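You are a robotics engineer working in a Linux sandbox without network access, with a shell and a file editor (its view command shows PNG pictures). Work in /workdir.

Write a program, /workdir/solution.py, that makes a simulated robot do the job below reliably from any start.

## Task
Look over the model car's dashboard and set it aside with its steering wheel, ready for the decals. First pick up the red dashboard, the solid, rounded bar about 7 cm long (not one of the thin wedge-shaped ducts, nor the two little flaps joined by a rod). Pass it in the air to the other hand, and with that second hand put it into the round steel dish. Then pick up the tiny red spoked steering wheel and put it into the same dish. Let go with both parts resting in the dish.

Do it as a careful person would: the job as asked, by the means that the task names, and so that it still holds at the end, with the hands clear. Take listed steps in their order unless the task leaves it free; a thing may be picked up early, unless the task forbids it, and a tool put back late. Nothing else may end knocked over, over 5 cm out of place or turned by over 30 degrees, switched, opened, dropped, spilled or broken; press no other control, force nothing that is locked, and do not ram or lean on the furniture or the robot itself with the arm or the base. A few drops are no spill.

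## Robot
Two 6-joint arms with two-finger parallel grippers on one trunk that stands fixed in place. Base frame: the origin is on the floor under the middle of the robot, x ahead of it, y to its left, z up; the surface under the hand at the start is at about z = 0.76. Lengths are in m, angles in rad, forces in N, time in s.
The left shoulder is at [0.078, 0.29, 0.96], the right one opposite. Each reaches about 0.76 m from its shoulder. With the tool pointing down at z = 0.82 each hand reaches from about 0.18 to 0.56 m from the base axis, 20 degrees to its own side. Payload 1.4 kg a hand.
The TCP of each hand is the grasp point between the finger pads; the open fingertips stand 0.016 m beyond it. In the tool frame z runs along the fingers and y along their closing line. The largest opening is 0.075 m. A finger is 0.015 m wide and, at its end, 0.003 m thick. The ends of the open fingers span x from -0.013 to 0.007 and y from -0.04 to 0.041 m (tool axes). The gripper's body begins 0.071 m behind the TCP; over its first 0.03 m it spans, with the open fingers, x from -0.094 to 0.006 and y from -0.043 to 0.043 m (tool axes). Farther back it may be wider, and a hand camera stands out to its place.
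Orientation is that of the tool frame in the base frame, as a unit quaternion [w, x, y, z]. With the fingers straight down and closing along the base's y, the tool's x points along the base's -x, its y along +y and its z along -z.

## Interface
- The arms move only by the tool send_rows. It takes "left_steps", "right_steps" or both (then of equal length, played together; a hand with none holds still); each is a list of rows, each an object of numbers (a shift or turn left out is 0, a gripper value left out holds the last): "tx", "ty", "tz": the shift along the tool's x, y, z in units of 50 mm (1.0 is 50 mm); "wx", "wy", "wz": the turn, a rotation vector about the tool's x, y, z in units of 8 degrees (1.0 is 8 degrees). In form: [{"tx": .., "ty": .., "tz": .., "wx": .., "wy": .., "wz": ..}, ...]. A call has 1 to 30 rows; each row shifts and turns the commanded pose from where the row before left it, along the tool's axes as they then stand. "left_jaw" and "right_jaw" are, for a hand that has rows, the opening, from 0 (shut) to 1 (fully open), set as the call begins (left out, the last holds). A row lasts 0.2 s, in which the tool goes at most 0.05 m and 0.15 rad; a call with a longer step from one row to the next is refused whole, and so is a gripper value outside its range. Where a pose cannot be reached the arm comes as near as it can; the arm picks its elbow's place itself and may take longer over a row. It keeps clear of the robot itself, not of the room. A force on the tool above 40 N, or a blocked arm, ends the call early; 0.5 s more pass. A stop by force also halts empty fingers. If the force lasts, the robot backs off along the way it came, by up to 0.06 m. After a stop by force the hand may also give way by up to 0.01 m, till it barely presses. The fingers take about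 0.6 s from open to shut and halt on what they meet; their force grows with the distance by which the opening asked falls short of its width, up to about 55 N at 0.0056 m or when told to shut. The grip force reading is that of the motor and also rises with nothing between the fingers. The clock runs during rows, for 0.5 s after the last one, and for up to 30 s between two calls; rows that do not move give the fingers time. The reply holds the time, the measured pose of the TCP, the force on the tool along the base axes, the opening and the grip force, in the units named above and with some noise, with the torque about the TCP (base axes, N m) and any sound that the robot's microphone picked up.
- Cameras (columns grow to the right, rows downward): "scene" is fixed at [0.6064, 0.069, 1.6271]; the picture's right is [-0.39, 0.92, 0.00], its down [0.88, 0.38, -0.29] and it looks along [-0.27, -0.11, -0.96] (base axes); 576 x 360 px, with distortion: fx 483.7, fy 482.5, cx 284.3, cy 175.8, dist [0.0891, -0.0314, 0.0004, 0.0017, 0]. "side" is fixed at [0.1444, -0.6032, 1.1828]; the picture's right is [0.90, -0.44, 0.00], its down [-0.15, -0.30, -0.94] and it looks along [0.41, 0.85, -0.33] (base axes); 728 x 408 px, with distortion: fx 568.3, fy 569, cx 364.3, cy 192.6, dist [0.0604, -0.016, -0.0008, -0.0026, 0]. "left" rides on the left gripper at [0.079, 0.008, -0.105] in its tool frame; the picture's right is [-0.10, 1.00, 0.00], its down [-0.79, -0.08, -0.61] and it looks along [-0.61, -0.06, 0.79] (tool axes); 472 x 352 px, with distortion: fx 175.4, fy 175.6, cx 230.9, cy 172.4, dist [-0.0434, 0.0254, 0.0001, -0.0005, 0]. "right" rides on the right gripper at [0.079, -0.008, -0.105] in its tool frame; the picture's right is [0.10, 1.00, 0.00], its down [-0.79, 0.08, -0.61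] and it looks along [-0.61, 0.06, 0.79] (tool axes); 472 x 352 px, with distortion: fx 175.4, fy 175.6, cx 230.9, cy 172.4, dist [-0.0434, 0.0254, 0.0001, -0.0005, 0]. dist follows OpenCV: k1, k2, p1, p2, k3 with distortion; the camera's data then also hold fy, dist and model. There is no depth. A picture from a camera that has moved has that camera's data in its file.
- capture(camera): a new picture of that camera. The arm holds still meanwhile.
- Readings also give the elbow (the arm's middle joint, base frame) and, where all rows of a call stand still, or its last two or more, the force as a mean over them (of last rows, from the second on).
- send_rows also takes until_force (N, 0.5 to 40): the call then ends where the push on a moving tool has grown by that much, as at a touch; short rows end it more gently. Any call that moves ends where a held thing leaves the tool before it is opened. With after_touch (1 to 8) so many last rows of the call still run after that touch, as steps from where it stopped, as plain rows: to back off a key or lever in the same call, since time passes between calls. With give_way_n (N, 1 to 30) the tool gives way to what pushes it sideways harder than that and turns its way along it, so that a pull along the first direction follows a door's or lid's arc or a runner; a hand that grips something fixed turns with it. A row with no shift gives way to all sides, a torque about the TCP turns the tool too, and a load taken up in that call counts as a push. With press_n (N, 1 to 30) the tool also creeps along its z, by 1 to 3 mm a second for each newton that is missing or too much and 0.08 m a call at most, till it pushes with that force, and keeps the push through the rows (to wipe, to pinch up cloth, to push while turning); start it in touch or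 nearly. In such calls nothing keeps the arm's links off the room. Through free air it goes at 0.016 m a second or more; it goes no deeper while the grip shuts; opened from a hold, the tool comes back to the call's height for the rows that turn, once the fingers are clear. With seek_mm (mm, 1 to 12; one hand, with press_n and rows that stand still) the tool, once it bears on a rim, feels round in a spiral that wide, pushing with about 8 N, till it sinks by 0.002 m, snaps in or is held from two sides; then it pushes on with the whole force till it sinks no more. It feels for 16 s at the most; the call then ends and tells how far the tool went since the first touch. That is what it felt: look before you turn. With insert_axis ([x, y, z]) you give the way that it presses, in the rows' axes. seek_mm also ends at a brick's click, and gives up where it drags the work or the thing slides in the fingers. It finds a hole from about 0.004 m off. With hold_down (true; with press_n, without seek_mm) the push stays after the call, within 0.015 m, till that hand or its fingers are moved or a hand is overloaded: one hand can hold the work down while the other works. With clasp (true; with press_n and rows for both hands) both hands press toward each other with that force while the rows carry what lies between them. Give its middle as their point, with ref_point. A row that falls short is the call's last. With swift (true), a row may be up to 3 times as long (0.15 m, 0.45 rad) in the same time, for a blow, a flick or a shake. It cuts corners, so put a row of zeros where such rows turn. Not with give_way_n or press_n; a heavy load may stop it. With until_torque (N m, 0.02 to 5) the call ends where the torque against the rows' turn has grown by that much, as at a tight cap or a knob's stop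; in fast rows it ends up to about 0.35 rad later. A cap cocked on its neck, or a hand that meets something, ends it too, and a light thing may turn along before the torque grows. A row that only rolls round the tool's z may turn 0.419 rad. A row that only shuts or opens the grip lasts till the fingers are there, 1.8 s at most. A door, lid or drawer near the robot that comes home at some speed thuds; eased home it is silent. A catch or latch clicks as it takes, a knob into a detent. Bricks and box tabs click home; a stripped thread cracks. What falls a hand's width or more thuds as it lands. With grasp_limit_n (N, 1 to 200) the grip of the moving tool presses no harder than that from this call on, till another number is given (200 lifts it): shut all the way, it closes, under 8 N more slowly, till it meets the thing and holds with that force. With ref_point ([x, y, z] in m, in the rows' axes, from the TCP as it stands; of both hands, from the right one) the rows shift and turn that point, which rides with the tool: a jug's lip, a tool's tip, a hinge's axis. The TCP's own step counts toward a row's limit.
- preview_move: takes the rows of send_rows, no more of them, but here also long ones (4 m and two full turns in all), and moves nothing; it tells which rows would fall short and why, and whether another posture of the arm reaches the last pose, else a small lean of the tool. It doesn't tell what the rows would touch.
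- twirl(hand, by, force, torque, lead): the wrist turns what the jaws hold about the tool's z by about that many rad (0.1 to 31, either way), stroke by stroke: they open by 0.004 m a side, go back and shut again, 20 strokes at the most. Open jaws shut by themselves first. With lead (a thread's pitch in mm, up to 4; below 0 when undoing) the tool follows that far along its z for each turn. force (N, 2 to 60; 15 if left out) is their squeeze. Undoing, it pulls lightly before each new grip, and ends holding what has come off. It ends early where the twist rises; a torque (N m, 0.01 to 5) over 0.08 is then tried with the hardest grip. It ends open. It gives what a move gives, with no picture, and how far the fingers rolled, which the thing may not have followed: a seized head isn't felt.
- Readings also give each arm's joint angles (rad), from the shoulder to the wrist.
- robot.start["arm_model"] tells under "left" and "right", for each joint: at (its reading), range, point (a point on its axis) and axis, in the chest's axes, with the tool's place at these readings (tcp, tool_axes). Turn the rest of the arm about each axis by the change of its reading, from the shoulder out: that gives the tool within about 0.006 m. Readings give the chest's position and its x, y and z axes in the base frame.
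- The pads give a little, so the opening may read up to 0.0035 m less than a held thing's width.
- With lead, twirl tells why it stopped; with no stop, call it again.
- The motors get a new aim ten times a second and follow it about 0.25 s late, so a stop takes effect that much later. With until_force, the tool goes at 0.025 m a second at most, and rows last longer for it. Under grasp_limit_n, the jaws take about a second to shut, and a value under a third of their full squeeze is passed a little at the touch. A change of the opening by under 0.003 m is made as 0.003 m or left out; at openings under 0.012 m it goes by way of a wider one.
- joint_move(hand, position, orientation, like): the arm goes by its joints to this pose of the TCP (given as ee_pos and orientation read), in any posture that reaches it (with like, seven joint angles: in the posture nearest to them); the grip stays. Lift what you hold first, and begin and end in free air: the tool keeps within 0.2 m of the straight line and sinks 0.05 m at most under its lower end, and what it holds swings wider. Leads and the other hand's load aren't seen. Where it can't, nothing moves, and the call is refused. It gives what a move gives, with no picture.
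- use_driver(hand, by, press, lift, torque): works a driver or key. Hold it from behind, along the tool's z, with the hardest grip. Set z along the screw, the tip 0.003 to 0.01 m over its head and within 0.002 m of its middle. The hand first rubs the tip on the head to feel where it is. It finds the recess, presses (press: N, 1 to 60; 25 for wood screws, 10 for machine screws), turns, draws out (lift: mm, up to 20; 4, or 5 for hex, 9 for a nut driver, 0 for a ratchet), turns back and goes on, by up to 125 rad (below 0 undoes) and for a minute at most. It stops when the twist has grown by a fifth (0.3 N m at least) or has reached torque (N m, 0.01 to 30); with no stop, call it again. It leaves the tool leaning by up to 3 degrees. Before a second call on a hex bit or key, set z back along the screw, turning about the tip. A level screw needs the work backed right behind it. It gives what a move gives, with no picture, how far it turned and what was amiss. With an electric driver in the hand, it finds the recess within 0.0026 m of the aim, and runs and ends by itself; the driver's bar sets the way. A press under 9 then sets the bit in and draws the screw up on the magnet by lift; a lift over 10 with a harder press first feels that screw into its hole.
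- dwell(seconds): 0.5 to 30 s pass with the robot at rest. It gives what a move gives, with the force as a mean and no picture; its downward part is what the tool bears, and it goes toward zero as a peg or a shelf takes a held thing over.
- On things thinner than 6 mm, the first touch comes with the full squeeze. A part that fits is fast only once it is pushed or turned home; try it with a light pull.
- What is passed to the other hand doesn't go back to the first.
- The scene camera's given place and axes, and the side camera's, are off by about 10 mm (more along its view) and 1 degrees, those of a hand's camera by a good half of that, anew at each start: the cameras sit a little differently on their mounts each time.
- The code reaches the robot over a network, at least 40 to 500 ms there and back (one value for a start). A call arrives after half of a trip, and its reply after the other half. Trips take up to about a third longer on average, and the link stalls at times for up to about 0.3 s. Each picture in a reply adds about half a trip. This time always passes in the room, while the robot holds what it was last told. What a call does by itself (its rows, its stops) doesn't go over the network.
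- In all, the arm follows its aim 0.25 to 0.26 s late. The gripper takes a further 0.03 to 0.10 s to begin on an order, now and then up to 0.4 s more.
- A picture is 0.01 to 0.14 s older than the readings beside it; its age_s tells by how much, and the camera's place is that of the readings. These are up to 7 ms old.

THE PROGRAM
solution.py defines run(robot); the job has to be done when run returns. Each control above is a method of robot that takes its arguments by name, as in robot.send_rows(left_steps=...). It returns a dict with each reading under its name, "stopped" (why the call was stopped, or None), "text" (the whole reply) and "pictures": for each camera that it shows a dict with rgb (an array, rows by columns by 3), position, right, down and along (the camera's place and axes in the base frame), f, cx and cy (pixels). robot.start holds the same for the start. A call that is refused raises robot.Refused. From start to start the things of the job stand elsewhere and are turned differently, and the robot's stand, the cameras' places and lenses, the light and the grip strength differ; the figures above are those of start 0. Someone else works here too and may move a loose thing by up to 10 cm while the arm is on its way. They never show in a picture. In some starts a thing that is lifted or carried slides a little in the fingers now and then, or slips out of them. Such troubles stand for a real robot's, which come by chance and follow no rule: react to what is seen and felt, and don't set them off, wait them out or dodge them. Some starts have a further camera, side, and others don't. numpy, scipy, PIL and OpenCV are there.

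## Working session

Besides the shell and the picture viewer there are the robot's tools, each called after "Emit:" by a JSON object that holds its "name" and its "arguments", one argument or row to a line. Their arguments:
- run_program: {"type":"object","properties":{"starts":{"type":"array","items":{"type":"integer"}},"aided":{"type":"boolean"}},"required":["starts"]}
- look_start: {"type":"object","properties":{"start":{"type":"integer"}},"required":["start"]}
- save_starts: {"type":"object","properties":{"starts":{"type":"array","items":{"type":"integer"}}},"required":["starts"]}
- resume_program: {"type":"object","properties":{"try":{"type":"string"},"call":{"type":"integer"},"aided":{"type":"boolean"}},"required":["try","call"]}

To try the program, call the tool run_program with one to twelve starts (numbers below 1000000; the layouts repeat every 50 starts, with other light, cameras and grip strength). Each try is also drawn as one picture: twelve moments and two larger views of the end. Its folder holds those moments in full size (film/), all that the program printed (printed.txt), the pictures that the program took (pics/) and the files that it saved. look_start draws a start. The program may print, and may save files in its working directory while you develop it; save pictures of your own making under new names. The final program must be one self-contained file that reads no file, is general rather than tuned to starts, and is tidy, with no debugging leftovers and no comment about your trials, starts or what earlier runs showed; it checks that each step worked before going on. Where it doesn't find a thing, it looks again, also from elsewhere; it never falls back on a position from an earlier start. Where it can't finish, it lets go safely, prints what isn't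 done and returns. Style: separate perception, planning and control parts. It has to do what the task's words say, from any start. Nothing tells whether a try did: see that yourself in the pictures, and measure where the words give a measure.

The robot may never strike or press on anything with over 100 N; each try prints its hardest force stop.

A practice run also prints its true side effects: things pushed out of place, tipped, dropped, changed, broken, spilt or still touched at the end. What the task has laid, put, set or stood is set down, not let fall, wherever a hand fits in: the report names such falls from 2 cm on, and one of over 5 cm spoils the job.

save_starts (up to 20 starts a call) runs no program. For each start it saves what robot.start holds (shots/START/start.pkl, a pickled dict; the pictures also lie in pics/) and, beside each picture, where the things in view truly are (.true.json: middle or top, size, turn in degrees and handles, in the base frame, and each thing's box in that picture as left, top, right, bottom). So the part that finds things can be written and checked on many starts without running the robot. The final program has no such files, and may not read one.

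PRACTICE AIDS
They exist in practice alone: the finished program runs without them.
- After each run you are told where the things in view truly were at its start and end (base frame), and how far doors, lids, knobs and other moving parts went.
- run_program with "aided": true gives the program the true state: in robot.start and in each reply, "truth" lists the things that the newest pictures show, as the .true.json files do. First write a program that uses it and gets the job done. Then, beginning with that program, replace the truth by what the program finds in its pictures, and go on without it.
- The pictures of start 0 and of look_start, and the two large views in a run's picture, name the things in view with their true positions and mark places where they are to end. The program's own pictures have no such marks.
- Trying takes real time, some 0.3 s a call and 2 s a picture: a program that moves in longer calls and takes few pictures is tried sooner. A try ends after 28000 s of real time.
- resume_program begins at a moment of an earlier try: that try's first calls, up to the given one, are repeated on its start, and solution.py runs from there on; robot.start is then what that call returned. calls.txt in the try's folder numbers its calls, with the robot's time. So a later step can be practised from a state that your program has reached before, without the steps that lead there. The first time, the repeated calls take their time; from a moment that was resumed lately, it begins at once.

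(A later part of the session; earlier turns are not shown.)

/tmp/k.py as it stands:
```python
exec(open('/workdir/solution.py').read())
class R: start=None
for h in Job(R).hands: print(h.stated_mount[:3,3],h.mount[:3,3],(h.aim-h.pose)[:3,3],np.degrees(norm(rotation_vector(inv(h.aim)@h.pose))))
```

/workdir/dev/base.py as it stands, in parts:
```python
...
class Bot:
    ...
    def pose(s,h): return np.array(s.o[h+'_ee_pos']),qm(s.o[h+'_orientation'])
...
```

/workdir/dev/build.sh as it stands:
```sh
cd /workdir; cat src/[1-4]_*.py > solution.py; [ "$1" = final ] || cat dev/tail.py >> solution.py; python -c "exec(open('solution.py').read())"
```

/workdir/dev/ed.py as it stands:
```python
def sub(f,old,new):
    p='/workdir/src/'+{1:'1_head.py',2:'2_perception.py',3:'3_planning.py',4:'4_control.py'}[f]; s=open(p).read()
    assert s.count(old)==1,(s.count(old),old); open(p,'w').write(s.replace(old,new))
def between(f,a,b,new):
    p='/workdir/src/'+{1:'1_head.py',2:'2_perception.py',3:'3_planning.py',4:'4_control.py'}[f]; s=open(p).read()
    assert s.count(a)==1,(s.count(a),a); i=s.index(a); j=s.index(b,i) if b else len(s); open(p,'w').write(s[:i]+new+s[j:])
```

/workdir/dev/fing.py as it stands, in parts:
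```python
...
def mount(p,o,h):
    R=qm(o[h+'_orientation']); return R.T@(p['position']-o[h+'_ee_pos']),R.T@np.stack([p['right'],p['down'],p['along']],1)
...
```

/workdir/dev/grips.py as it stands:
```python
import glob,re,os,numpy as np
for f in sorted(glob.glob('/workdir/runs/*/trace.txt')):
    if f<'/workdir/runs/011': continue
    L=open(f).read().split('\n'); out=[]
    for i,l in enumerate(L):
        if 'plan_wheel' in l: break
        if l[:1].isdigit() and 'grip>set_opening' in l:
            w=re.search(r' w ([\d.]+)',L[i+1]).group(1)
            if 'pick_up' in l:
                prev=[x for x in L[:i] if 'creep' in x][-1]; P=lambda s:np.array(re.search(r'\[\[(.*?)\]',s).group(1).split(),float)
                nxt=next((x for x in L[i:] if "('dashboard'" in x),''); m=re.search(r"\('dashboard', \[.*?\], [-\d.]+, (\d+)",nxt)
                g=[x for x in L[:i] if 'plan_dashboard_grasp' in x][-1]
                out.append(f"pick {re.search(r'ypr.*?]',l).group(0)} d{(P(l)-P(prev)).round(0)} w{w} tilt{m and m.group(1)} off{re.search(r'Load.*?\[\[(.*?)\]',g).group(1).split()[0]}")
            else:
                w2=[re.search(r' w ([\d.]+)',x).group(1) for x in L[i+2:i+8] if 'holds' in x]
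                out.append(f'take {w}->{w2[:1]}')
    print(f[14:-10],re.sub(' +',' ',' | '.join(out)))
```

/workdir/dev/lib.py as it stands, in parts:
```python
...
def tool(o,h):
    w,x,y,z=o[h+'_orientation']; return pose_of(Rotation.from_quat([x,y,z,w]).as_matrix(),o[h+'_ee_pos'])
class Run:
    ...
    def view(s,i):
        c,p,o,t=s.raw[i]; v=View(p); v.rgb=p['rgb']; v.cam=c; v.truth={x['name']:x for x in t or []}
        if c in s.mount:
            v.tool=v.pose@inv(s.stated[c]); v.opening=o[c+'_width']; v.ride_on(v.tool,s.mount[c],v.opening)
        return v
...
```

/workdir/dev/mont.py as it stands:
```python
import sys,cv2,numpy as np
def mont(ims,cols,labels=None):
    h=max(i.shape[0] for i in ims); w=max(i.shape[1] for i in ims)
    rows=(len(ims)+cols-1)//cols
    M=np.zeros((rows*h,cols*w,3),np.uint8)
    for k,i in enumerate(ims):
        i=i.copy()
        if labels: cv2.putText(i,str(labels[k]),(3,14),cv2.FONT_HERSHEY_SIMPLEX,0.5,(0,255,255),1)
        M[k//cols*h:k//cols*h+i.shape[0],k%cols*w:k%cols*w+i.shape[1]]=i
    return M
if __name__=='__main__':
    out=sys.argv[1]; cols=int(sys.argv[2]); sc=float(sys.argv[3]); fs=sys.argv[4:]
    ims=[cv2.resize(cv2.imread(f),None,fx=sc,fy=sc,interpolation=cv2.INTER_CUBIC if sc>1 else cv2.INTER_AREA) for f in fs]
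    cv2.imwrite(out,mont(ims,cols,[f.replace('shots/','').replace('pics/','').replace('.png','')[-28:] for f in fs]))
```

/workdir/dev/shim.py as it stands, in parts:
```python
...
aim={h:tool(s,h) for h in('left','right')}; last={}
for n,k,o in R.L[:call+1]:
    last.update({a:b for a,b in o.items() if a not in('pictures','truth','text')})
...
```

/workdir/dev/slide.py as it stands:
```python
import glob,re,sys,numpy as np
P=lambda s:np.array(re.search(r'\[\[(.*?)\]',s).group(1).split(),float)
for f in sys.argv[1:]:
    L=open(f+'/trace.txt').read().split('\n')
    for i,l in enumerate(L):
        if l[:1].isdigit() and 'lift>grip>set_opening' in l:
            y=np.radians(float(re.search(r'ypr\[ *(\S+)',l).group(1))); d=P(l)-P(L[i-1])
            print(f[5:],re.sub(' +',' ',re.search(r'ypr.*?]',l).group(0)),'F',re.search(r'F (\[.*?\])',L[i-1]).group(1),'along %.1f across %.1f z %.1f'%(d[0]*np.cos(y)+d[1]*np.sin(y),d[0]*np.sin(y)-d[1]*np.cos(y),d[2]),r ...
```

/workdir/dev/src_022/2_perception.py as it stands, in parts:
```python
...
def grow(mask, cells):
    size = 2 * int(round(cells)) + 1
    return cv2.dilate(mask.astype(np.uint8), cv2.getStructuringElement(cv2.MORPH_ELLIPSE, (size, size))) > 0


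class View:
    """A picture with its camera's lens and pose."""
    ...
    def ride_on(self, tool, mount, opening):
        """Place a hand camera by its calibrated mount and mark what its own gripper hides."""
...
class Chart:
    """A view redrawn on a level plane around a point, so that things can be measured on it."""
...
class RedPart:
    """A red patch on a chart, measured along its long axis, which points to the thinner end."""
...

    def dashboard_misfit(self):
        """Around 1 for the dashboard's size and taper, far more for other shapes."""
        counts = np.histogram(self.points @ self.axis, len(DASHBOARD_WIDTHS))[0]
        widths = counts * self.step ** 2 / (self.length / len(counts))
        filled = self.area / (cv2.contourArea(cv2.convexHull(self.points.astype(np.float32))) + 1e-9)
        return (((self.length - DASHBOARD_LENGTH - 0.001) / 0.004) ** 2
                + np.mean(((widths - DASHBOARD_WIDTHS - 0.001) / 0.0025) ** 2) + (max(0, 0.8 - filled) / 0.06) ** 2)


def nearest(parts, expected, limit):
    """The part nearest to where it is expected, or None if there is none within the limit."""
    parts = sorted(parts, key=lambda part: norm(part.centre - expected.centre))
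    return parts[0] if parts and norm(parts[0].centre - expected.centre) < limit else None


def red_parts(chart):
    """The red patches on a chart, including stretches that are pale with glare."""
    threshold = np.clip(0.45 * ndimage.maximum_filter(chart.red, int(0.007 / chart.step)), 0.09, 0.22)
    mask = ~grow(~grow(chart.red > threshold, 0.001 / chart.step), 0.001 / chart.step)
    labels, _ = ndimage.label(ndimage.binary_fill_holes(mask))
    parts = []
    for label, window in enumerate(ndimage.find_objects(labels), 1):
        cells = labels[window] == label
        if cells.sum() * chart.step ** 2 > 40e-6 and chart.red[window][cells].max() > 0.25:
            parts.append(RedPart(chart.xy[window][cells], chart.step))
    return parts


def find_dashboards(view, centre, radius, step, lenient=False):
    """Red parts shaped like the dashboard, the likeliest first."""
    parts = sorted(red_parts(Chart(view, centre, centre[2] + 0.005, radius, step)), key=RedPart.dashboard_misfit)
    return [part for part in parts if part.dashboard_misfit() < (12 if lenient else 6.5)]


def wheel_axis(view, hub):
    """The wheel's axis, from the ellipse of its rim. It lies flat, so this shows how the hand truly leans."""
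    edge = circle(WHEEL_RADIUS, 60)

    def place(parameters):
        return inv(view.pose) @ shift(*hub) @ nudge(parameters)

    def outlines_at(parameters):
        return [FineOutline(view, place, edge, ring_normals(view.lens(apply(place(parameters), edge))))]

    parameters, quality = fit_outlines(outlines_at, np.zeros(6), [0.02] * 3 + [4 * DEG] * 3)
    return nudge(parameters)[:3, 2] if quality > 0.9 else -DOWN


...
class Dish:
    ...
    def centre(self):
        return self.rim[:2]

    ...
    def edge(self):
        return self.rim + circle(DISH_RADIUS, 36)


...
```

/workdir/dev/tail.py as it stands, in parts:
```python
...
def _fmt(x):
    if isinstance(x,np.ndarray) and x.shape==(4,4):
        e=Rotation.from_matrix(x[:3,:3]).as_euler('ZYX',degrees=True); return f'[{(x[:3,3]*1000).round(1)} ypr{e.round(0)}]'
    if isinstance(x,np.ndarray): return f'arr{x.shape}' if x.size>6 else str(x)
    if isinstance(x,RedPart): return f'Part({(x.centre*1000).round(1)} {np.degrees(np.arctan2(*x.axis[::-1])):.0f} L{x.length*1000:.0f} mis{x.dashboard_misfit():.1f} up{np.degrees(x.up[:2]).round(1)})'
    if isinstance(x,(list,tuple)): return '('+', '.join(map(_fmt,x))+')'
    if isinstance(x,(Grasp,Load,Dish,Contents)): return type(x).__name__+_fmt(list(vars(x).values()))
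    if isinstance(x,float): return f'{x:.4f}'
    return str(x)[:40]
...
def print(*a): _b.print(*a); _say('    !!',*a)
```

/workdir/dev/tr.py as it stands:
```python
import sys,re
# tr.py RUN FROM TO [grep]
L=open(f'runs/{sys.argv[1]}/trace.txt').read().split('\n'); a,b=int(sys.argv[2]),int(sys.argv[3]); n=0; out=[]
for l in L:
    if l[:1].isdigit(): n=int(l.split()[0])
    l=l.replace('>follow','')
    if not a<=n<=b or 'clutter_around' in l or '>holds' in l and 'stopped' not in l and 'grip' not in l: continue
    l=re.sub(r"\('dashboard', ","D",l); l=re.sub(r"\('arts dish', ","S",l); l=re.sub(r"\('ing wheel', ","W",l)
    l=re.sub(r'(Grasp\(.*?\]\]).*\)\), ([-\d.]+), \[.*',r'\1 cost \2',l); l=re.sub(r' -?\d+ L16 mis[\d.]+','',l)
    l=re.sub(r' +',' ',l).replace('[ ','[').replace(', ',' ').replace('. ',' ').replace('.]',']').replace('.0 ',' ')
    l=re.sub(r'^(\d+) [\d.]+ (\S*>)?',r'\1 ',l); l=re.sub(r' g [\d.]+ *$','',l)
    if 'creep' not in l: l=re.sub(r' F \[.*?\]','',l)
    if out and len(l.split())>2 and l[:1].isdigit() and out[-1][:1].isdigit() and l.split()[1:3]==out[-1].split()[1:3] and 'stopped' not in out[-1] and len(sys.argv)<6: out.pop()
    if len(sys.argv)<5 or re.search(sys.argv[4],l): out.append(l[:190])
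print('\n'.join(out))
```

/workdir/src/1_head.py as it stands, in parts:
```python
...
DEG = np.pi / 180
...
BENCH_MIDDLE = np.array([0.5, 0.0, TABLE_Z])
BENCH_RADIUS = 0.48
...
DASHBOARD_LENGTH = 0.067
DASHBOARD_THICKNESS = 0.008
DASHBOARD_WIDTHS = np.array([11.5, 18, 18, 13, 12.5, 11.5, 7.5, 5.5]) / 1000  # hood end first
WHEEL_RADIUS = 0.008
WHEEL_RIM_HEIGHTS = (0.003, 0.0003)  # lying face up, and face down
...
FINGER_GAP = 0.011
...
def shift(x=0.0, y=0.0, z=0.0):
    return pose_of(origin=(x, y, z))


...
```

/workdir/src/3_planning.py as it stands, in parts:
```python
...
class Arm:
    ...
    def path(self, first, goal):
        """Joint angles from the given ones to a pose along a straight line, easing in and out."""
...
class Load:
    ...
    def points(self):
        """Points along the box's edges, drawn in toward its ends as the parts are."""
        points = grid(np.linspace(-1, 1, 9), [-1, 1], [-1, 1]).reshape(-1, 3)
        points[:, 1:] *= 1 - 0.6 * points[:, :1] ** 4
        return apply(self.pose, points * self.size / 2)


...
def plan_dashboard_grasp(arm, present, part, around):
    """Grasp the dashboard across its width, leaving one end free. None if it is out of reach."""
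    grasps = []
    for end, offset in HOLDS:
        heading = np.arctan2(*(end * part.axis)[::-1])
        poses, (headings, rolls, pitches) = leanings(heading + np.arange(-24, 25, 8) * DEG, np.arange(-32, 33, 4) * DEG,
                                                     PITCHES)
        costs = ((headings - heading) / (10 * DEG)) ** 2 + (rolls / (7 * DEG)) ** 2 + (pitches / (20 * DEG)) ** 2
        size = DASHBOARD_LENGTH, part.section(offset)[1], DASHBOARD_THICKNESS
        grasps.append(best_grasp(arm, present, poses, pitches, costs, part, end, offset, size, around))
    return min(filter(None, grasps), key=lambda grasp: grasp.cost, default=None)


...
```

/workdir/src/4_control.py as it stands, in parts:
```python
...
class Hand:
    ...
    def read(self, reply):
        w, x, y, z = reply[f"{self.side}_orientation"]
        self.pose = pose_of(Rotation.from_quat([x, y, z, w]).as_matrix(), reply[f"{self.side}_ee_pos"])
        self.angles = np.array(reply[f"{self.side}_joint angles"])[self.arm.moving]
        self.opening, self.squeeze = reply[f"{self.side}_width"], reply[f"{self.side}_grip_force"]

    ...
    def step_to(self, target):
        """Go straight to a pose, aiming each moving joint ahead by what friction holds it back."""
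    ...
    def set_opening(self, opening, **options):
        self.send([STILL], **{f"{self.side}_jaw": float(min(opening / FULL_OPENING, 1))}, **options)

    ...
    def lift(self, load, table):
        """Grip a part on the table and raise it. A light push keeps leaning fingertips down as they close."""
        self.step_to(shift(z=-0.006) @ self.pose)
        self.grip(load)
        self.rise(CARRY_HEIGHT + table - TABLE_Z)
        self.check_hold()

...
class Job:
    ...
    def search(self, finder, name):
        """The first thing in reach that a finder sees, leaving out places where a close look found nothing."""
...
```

```bash
cd /workdir && cp -r src dev/src_028 && cat > /tmp/e.py <<'E'
exec(open('/workdir/dev/ed.py').read())
sub(1,"DASHBOARD_WIDTHS = np.array([11.5, 18, 18, 13, 12.5, 11.5, 7.5, 5.5]) / 1000  # hood end first\n",
'''# Its widths from above, hood end first, as shares of its length: lying flat, and standing on its edge.
DASHBOARD_PROFILES = np.array([[18, 28, 28, 21, 20, 18, 13, 10], [14, 18, 17, 11, 10, 10, 10, 8]]) / 100
''')
between(2,"    def dashboard_misfit(self):","def nearest(",'''    def dashboard_misfit(self, distance):
        """Around 1 for the dashboard's size and taper, far more for other shapes. Sizes are less sure from near by."""
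        counts = np.histogram(self.points @ self.axis, DASHBOARD_PROFILES.shape[1])[0]
        profile = counts * len(counts) * (self.step / self.length) ** 2
        taper = np.min(norm(profile - DASHBOARD_PROFILES, axis=1) / norm(DASHBOARD_PROFILES, axis=1))
        filled = self.area / (cv2.contourArea(cv2.convexHull(self.points.astype(np.float32))) + 1e-9)
        return (((self.length - DASHBOARD_LENGTH - 0.001) / (0.003 + 0.0005 / distance)) ** 2
                + (taper / 0.16) ** 2 + (max(0, 0.8 - filled) / 0.06) ** 2)


''')
sub(2,'''def red_parts(chart):
    """The red patches on a chart, including stretches that are pale with glare."""''','''def red_parts(chart, lenient):
    """The red patches on a chart, including stretches that are pale with glare; unless lenient, only whole ones."""''')
sub(2,'''    parts = []
    for label, window''','''    parts, cut = [], set() if lenient else set(np.unique(labels[grow(~chart.seen, 1)]))
    for label, window''')
sub(2,"        if cells.sum() * chart.step ** 2 > 40e-6","        if label not in cut and cells.sum() * chart.step ** 2 > 40e-6")
between(2,"    parts = sorted(red_parts(Chart(","def wheel_axis(",'''    misfit = partial(RedPart.dashboard_misfit, distance=view.pose[2, 3] - centre[2])
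    parts = sorted(red_parts(Chart(view, centre, centre[2] + 0.005, radius, step), lenient), key=misfit)
    return [part for part in parts if misfit(part) < (12 if lenient else 6.5)]


''')
E
python /tmp/e.py; sed -i 's/x.dashboard_misfit()/x.dashboard_misfit(.3)/' dev/tail.py; cat > dev/d12.py <<'E'
exec(open('/workdir/dev/lib.py').read())
import os
OLD={}; exec(''.join(open(f).read() for f in sorted(glob.glob('/workdir/dev/src_028/[1-2]_*.py'))),OLD)
C=Counter()
for f in sorted(glob.glob('runs/01[1-8]*')+glob.glob('runs/02[0-24]*')):
    if not os.path.exists(f+'/log.pkl'): continue
    n=0; todo=set()
    for l in open(f+'/trace.txt'):
        if l[0].isdigit(): n=int(l.split()[0])
        elif 'find_dashboards' in l: todo.add(n)
    R=Run(f); k=0
    for i,(c,p,o,t) in R.raw.items():
        t={x['name']:x for x in t or []}
        if 'red dashboard' not in t: continue
        tc=np.array(t['red dashboard']['centre']); wide=c not in R.mount or o[c+'_width']>.07
        if i not in todo and not (wide and c in R.mount): continue
        k+=1
        if k>14: break
        v=R.view(i); kind='fixed' if c not in R.mount else ('high' if i in todo else 'other') if wide else 'low'
        a=(v,BENCH_MIDDLE,BENCH_RADIUS,.001) if kind=='fixed' else (v,np.append(v.tool[:2,3],.76),.16 if wide else .08,.0005,not wide)
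        res=[]
        for name,fn in(('old',OLD['find_dashboards']),('new',find_dashboards)):
            P=fn(*a); hit=any(norm(q.centre-tc[:2])<.055 for q in P); fp=[q.centre.round(2) for q in P if norm(q.centre-tc[:2])>=.055]
            C[kind,name,'hit']+=hit; C[kind,name,'false']+=bool(fp); res.append((hit,fp))
        C[kind,'n']+=1
        if kind!='other' and res[0][0] and not res[1][0] or wide and res[1][1]: print(f,i,kind,res)
for k in sorted(C): print(k,C[k])
E
time python dev/d12.py
```

```text
runs/011_start18 12 high [(True, [array([0.56, 0.06])]), (True, [array([0.56, 0.06])])]
runs/011_start19 110 other [(True, [array([0.66, 0.07])]), (True, [array([0.66, 0.07])])]
runs/013_start62 132 high [(True, []), (True, [array([0.62, 0.05])])]
runs/013_start63 12 high [(True, [array([0.65, 0.1 ])]), (True, [array([0.65, 0.1 ])])]
runs/013_start63 20 high [(True, []), (False, [])]
runs/021_start70 181 other [(True, []), (True, [array([0.68, 0.08])])]
runs/021_start78 11 high [(True, [array([0.57, 0.11])]), (True, [array([0.57, 0.11])])]
runs/022_start52 100 fixed [(True, []), (False, [])]
runs/022_start52 105 high [(False, [array([0.61, 0.07])]), (False, [array([0.61, 0.07])])]
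('fixed', 'n') 70
('fixed', 'new', 'false') 0
('fixed', 'new', 'hit') 67
('fixed', 'old', 'false') 1
('fixed', 'old', 'hit') 68
('high', 'n') 114
('high', 'new', 'false') 5
('high', 'new', 'hit') 107
('high', 'old', 'false') 5
('high', 'old', 'hit') 108
('low', 'n') 175
('low', 'new', 'false') 16
('low', 'new', 'hit') 175
('low', 'old', 'false') 3
('low', 'old', 'hit') 172
('other', 'n') 232
('other', 'new', 'false') 2
('other', 'new', 'hit') 56
('other', 'old', 'false') 9
('other', 'old', 'hit') 56
real	1m47.902s
user	1m43.135s
sys	0m4.716s
```

```bash
cd /workdir && cat > /tmp/e.py <<'E'
exec(open('/workdir/dev/ed.py').read())
sub(2,"    parts, cut = [], set() if lenient else set(np.unique(labels[grow(~chart.seen, 1)]))\n","    cut_off = [] if lenient else np.unique(labels[~ndimage.binary_erosion(chart.seen, iterations=2)])\n    parts = []\n")
sub(2,"label not in cut and","label not in cut_off and")
E
python /tmp/e.py; python dev/d12.py | grep -v "'old'"; cat > /tmp/k2.py <<'E'
exec(open('/workdir/dev/lib.py').read())
M=Run('runs/022_start52'); L=pickle.load(open('runs/028_start52/log.pkl','rb'))
for i,(n,k,r) in enumerate(L[:110]):
    if n=='capture' and i in(51,55,63,73,79,103,107):
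        cam=k['camera']; v=View(r['pictures'][cam])
        if cam in M.mount: v.ride_on(v.pose@inv(M.stated[cam]),M.mount[cam],.075)
        print(i,cam,[(p.centre.round(2),round(p.dashboard_misfit(v.pose[2,3]-.76),1)) for p in find_dashboards(v,np.array([.516,-.019,.76]),.16,.0005)])
E
python /tmp/k2.py
```

```text
runs/013_start63 20 high [(True, []), (False, [])]
runs/022_start52 100 fixed [(True, []), (False, [])]
('fixed', 'n') 70
('fixed', 'new', 'false') 0
('fixed', 'new', 'hit') 67
('high', 'n') 114
('high', 'new', 'false') 0
('high', 'new', 'hit') 107
('low', 'n') 175
('low', 'new', 'false') 16
('low', 'new', 'hit') 175
('other', 'n') 232
('other', 'new', 'false') 0
('other', 'new', 'hit') 51
51 scene [(array([ 0.51, -0.02]), np.float64(0.5))]
55 left [(array([ 0.51, -0.01]), np.float64(3.2))]
63 left [(array([ 0.51, -0.01]), np.float64(4.1))]
73 right [(array([ 0.51, -0.04]), np.float64(2.9))]
79 left [(array([ 0.51, -0.01]), np.float64(3.2))]
103 side [(array([ 0.52, -0.03]), np.float64(1.8))]
107 left [(array([ 0.51, -0.01]), np.float64(3.4))]
```

```bash
cd /workdir && cat > dev/slide2.py <<'E'
import glob,re,sys,numpy as np
P=lambda s:np.array(re.search(r'\[\[(.*?)\]',s).group(1).split(),float)
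D={}
for f in sys.argv[1:]:
    L=open(f+'/trace.txt').read().split('\n')
    for i,l in enumerate(L):
        if l[:1].isdigit() and 'grip>set_opening' in l:
            prev=[x for x in L[:i] if 'touch_down>creep' in x][-1]; t=next(x for x in L[i:] if '!! T' in x).split()
            y=np.radians(float(re.search(r'ypr\[ *(\S+)',l).group(1))); d=P(l)-P(prev)
            D.setdefault(t[3],[]).append((d[0]*np.cos(y)+d[1]*np.sin(y),d[0]*np.sin(y)-d[1]*np.cos(y)))
for m in sorted(D): print(m,np.sqrt(np.mean(np.square(D[m]),0)).round(1),np.abs(D[m]).max(0).round(1))
E
python dev/slide2.py runs/023*
```

```text
0 [2.4 1.1] [5.3 2.5]
1 [1.1 1.6] [2.6 4.7]
2 [1.1 1.6] [3.6 2.6]
3 [0.8 2.9] [1.5 4.4]
```

```bash
cd /workdir && cat > /tmp/e.py <<'E'
exec(open('/workdir/dev/ed.py').read())
sub(3,"(rolls / (7 * DEG)) ** 2","(rolls / (5.5 * DEG)) ** 2")
sub(4,'''        self.step_to(shift(z=-0.006) @ self.pose)
''','''        self.set_opening(load.size[1] + FINGER_GAP)
        self.step_to(shift(z=-0.006) @ self.pose)
''')
E
python /tmp/e.py; sh dev/build.sh; python dev/shim.py 022_start52 20; python /tmp/k.py
```

```text
[ 0.0787  0.008  -0.1048] [ 0.0798  0.0098 -0.1105] [ 0.0032 -0.0005  0.0098] 0.9574312759324172
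[ 0.0796 -0.0089 -0.1047] [ 0.0822 -0.0122 -0.1081] [ 0.0005  0.0009 -0.0004] 0.6851744953319093
```

Emit:
{"name": "resume_program", "arguments": {
  "try": "022_start52",
  "call": 20,
  "aided": true
}}

```text
start 52: the program ran to its end; ended at 493 s after 217 calls; force stops 0; side effects: none; picture: runs/029_start52/film.png
truly, at the start (base frame, m): red dashboard middle [0.552, -0.003, 0.765], turned -57.0 degrees; steel parts dish middle [0.625, -0.131, 0.768], turned -137.0 degrees; red steering wheel middle [0.573, -0.226, 0.762], turned -145.0 degrees; tweezers leaf middle [0.602, -0.3, 0.763], turned to -0.0 degrees (shut 0.0, open 4.0); steel tweezers middle [0.606, -0.3, 0.764], turned -90.0 degrees; red cabin tub middle [0.656, 0.053, 0.771], turned -70.0 degrees
truly, at the end (base frame, m): red dashboard middle [0.613, -0.131, 0.773], turned -81.0 degrees; steel parts dish middle [0.621, -0.129, 0.768], turned -135.0 degrees; red steering wheel middle [0.634, -0.127, 0.766], turned -111.0 degrees; grey sanding stick middle [0.615, 0.4, 0.762], turned -86.0 degrees; tweezers leaf middle [0.602, -0.3, 0.763], turned to -0.0 degrees (shut 0.0, open 4.0); steel tweezers middle [0.606, -0.3, 0.764], turned -90.0 degrees
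truly, parts that move: tweezers leaf turns from 0 (shut) to 4 (open) degrees: -0 at the start, -0 to -0 on the way, -0 at the end
Both parts lie in the dish.
```

```bash
cd /workdir && python dev/slide.py runs/029*; python dev/grips.py | grep ^029; sed -n 68,73p runs/028_start52/calls.txt
```

```text
029_start52 ypr[116. 36. 175.] F [-2.3, 1.2, 3.1] along -1.6 across 0.8 z -0.4  w 13.3
029_start52 ypr[ 170. 17. -179.] F [2.2, 1.1, 3.4] along -1.6 across -0.1 z -0.6  w 16.8
029_start52 pick ypr[116. 36. 175.] d[ 4. -2. -1.] w13.3 tilt49 off7.6 | take 9.7->['9.4']
68 146.3 s send_rows
69 153.1 s send_rows
70 155.9 s send_rows
71 156.2 s capture
72 165.2 s send_rows
73 168.2 s send_rows
```

```bash
cd /workdir && python - <<'E'
s=open('dev/shim.py').read()
s=s.replace("for n,k,o in R.L[:call+1]:","import os\nmore=os.environ.get('MORE','').split(); more=pickle.load(open(f'runs/{more[0]}/log.pkl','rb'))[1:int(more[1])+1] if more else []\nfor n,k,o in R.L[:call+1]+more:")
open('dev/shim.py','w').write(s)
E
sh dev/build.sh; MORE="028_start52 50" python dev/shim.py 022_start52 20; python /tmp/k.py
```

```text
[ 0.0787  0.008  -0.1048] [ 0.0798  0.0098 -0.1105] [-0.0005  0.002   0.0006] 0.7296206329962517
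[ 0.0796 -0.0089 -0.1047] [ 0.0822 -0.0122 -0.1081] [0.0007 0.0007 0.0005] 0.5257075609693393
```

Emit:
{"name": "resume_program", "arguments": {
  "try": "028_start52",
  "call": 70,
  "aided": true
}}

```text
start 52: the program ran to its end; ended at 499 s after 115 calls; force stops 0; side effects: none; picture: runs/030_start52/film.png
truly, at the start (base frame, m): red dashboard middle [0.552, -0.003, 0.765], turned -57.0 degrees; steel parts dish middle [0.625, -0.131, 0.768], turned -137.0 degrees; red steering wheel middle [0.573, -0.226, 0.762], turned -145.0 degrees; tweezers leaf middle [0.602, -0.3, 0.763], turned to -0.0 degrees (shut 0.0, open 4.0); steel tweezers middle [0.606, -0.3, 0.764], turned -90.0 degrees; red cabin tub middle [0.656, 0.053, 0.771], turned -70.0 degrees
truly, at the end (base frame, m): red dashboard middle [0.018, 0.374, 0.005], turned -82.0 degrees; steel parts dish middle [0.625, -0.131, 0.768], turned -137.0 degrees; red steering wheel middle [0.573, -0.226, 0.762], turned -145.0 degrees; grey sanding stick middle [0.615, 0.4, 0.762], turned -86.0 degrees; tweezers leaf middle [0.602, -0.3, 0.763], turned to -0.0 degrees (shut 0.0, open 4.0); steel tweezers middle [0.606, -0.3, 0.764], turned -90.0 degrees
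truly, parts that move: tweezers leaf turns from 0 (shut) to 4 (open) degrees: -0 at the start, -0 to -0 on the way, -0 at the end
Setback: a move fell short.
Setback: the dashboard was not found.
Setback: the dashboard was not found.
Setback: the dashboard was not found.
Setback: the dashboard was not found.
Setback: the dashboard was not found.
Not done: passing the dashboard to the other hand; putting the dashboard into the dish; putting the steering wheel into the dish.
```

```bash
cd /workdir && python dev/slide.py runs/030*; python dev/grips.py | grep ^030; grep -h "measure_held\|!!" runs/030*/trace.txt | cut -c1-150; python dev/tr.py 030_start52 30 130 "right \[D" | cut -c1-70
```

```text
030_start52 
    !! Setback: a move fell short.
    !! Setback: the dashboard was not found.
    !! Setback: the dashboard was not found.
    !! Setback: the dashboard was not found.
    !! Setback: the dashboard was not found.
    !! Setback: the dashboard was not found.
    !! Not done: passing the dashboard to the other hand; putting the dashboard into the dish; putting the steering wheel into the dish.
113 right [D[18 374 5] -82 0) S[625 -131 768] -137 0) W[573 -226 762] 
```

```bash
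cd /workdir; awk '/Setback: the dashboard was not/{exit} {print}' runs/030_start52/trace.txt | grep -v "plan_release\|relay_cost\|clutter" | sed 's/  */ /g' | cut -c1-175 | head -56; python - <<'E'
import pickle
L=pickle.load(open('/workdir/runs/030_start52/log.pkl','rb'))
for i,(n,k,o) in enumerate(L):
    if 'out of reach' in o.get('text',''): print(i,o['text'][:400])
E
```

```text
1 scene [('dashboard', [248, 297, 945], -19.0, 88), ('arts dish', [625, -131, 768], -137.0, 0), ('ing wheel', [573, -226, 762], -145.0, 0)]
 find_dishes (Dish([ 0.62 -0.13 0.777]))
2 scene [('dashboard', [248, 297, 945], -19.0, 88), ('arts dish', [625, -131, 768], -137.0, 0), ('ing wheel', [573, -226, 762], -145.0, 0)]
 find_dashboards ()
3 158.0 search>overviews>set_opening l 1 [[255.1 298.3 966.7] ypr[ 170. -17. -161.]] F [2.1, 0.5, -0.6] w 74.9 g 0.0 
4 159.0 overviews>travel l 23 [[255. 294. 967.] ypr[ 170. -17. -161.]] F [4.0, 1.6, 0.4] w 74.9 g 0.1 
 !! Setback: a move fell short.
5 163.4 park>travel l 17 [[248.6 418.3 951.8] ypr[ 180. 0. -180.]] F [3.1, 0.2, 1.0] w 74.9 g 0.1 
6 scene [('dashboard', [18, 374, 5], -82.0, 0), ('arts dish', [625, -131, 768], -137.0, 0), ('ing wheel', [573, -226, 762], -145.0, 0)]
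 find_dashboards ()
7 165.2 search>overviews>set_opening l 1 [[248.5 418.3 951.8] ypr[ 180. 0. -180.]] F [3.4, 0.4, 1.0] w 74.9 g 0.0 
8 171.2 overviews>travel l 26 [[397.3 150. 892.1] ypr[160. 10. 180.]] F [-3.9, 3.0, -1.0] w 74.9 g 0.0 
9 left [('dashboard', [18, 374, 5], -82.0, 0), ('arts dish', [625, -131, 768], -137.0, 0), ('ing wheel', [573, -226, 762], -145.0, 0)]
 find_dashboards ()
10 177.7 overviews>travel l 25 [[459.2 18.4 893.7] ypr[145. 10. 180.]] F [-4.1, 4.5, -0.2] w 74.9 g 0.1 
11 left [('dashboard', [18, 374, 5], -82.0, 0), ('arts dish', [625, -131, 768], -137.0, 0), ('ing wheel', [573, -226, 762], -145.0, 0)]
 find_dashboards ()
12 184.8 overviews>travel l 28 [[298. 47.5 892.6] ypr[ 135. 10. -180.]] F [3.3, -2.4, 0.1] w 74.9 g 0.0 
13 left [('dashboard', [18, 374, 5], -82.0, 0), ('arts dish', [625, -131, 768], -137.0, 0), ('ing wheel', [573, -226, 762], -145.0, 0)]
 find_dashboards ()
14 191.3 overviews>travel l 25 [[419. 318.4 891.2] ypr[-175. 10. -180.]] F [-4.4, -0.1, 0.0] w 74.9 g 0.0 
15 left [('dashboard', [18, 374, 5], -82.0, 0), ('arts dish', [625, -131, 768], -137.0, 0), ('ing wheel', [573, -226, 762], -145.0, 0)]
 find_dashboards ()
16 197.0 park>travel l 21 [[249. 418.6 951.7] ypr[180. 0. 180.]] F [1.4, -0.8, -0.8] w 74.9 g 0.1 
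17 198.2 search>overviews>set_opening r 1 [[ 249.6 -420.4 1012.2] ypr[-180. 0. -180.]] F [0.4, -1.2, -0.7] w 74.5 g 0.2 
18 204.4 overviews>travel r 27 [[ 397.4 -151.5 888.1] ypr[-160. 9. 180.]] F [-4.1, -2.0, -0.3] w 74.5 g 0.1 
19 right [('dashboard', [18, 374, 5], -82.0, 0), ('arts dish', [625, -131, 768], -137.0, 0), ('ing wheel', [573, -226, 762], -145.0, 0)]
 find_dashboards ()
20 211.1 overviews>travel r 26 [[459.3 -20.9 891.8] ypr[-145. 10. -180.]] F [-2.5, -2.2, 0.3] w 74.5 g 0.1 
21 right [('dashboard', [18, 374, 5], -82.0, 0), ('arts dish', [625, -131, 768], -137.0, 0), ('ing wheel', [573, -226, 762], -145.0, 0)]
 find_dashboards ()
22 218.0 overviews>travel r 27 [[300.4 -47.8 892.3] ypr[-135. 10. 179.]] F [3.1, 1.9, 0.3] w 74.5 g 0.0 
23 right [('dashboard', [18, 374, 5], -82.0, 0), ('arts dish', [625, -131, 768], -137.0, 0), ('ing wheel', [573, -226, 762], -145.0, 0)]
 find_dashboards ()
24 224.5 overviews>travel r 25 [[ 418.7 -319.7 888.8] ypr[ 175. 10. -180.]] F [-3.2, 0.8, -1.6] w 74.5 g 0.1 
25 right [('dashboard', [18, 374, 5], -82.0, 0), ('arts dish', [625, -131, 768], -137.0, 0), ('ing wheel', [573, -226, 762], -145.0, 0)]
 find_dashboards ()
26 230.2 park>travel r 21 [[ 250.4 -420.6 951.1] ypr[-180. 0. -180.]] F [1.5, 1.0, -0.4] w 74.5 g 0.0 
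27 side [('dashboard', [18, 374, 5], -82.0, 0), ('arts dish', [625, -131, 768], -137.0, 0), ('ing wheel', [573, -226, 762], -145.0, 0)]
 find_dashboards ()
0 time: 154.6
left_ee_pos: [0.2554, 0.2976, 0.9662]
left_orientation: [-0.16, 0.057, 0.974, -0.149]
left_contact_force: [0.5, -0.1, 0.1]
left_wrist_torque: [0.01, 0.04, 0.05]
left_width: 0.0062
left_grip_force: 25.8
left_joint angles: [-0.122, 0.202, 0.0, 1.792, 1.525, 1.34, -0.283]
left_elbow: [0.1329, 0.309, 1.2189]
left hand out of reach, approached as far as the arm can: row 1 (row 1: joint 4 at
4 time: 159.0
left_ee_pos: [0.255, 0.294, 0.967]
left_orientation: [-0.163, 0.063, 0.973, -0.15]
left_contact_force: [4.0, 1.6, 0.4]
left_wrist_torque: [0.05, 0.02, -0.08]
left_width: 0.0749
left_grip_force: 0.1
left_joint angles: [-0.108, 0.202, 0.0, 1.792, 1.529, 1.335, -0.283]
left_elbow: [0.132, 0.308, 1.2191]
left hand out of reach, approached as far as the arm can: row 1 (row 1: joint 4 at its
```

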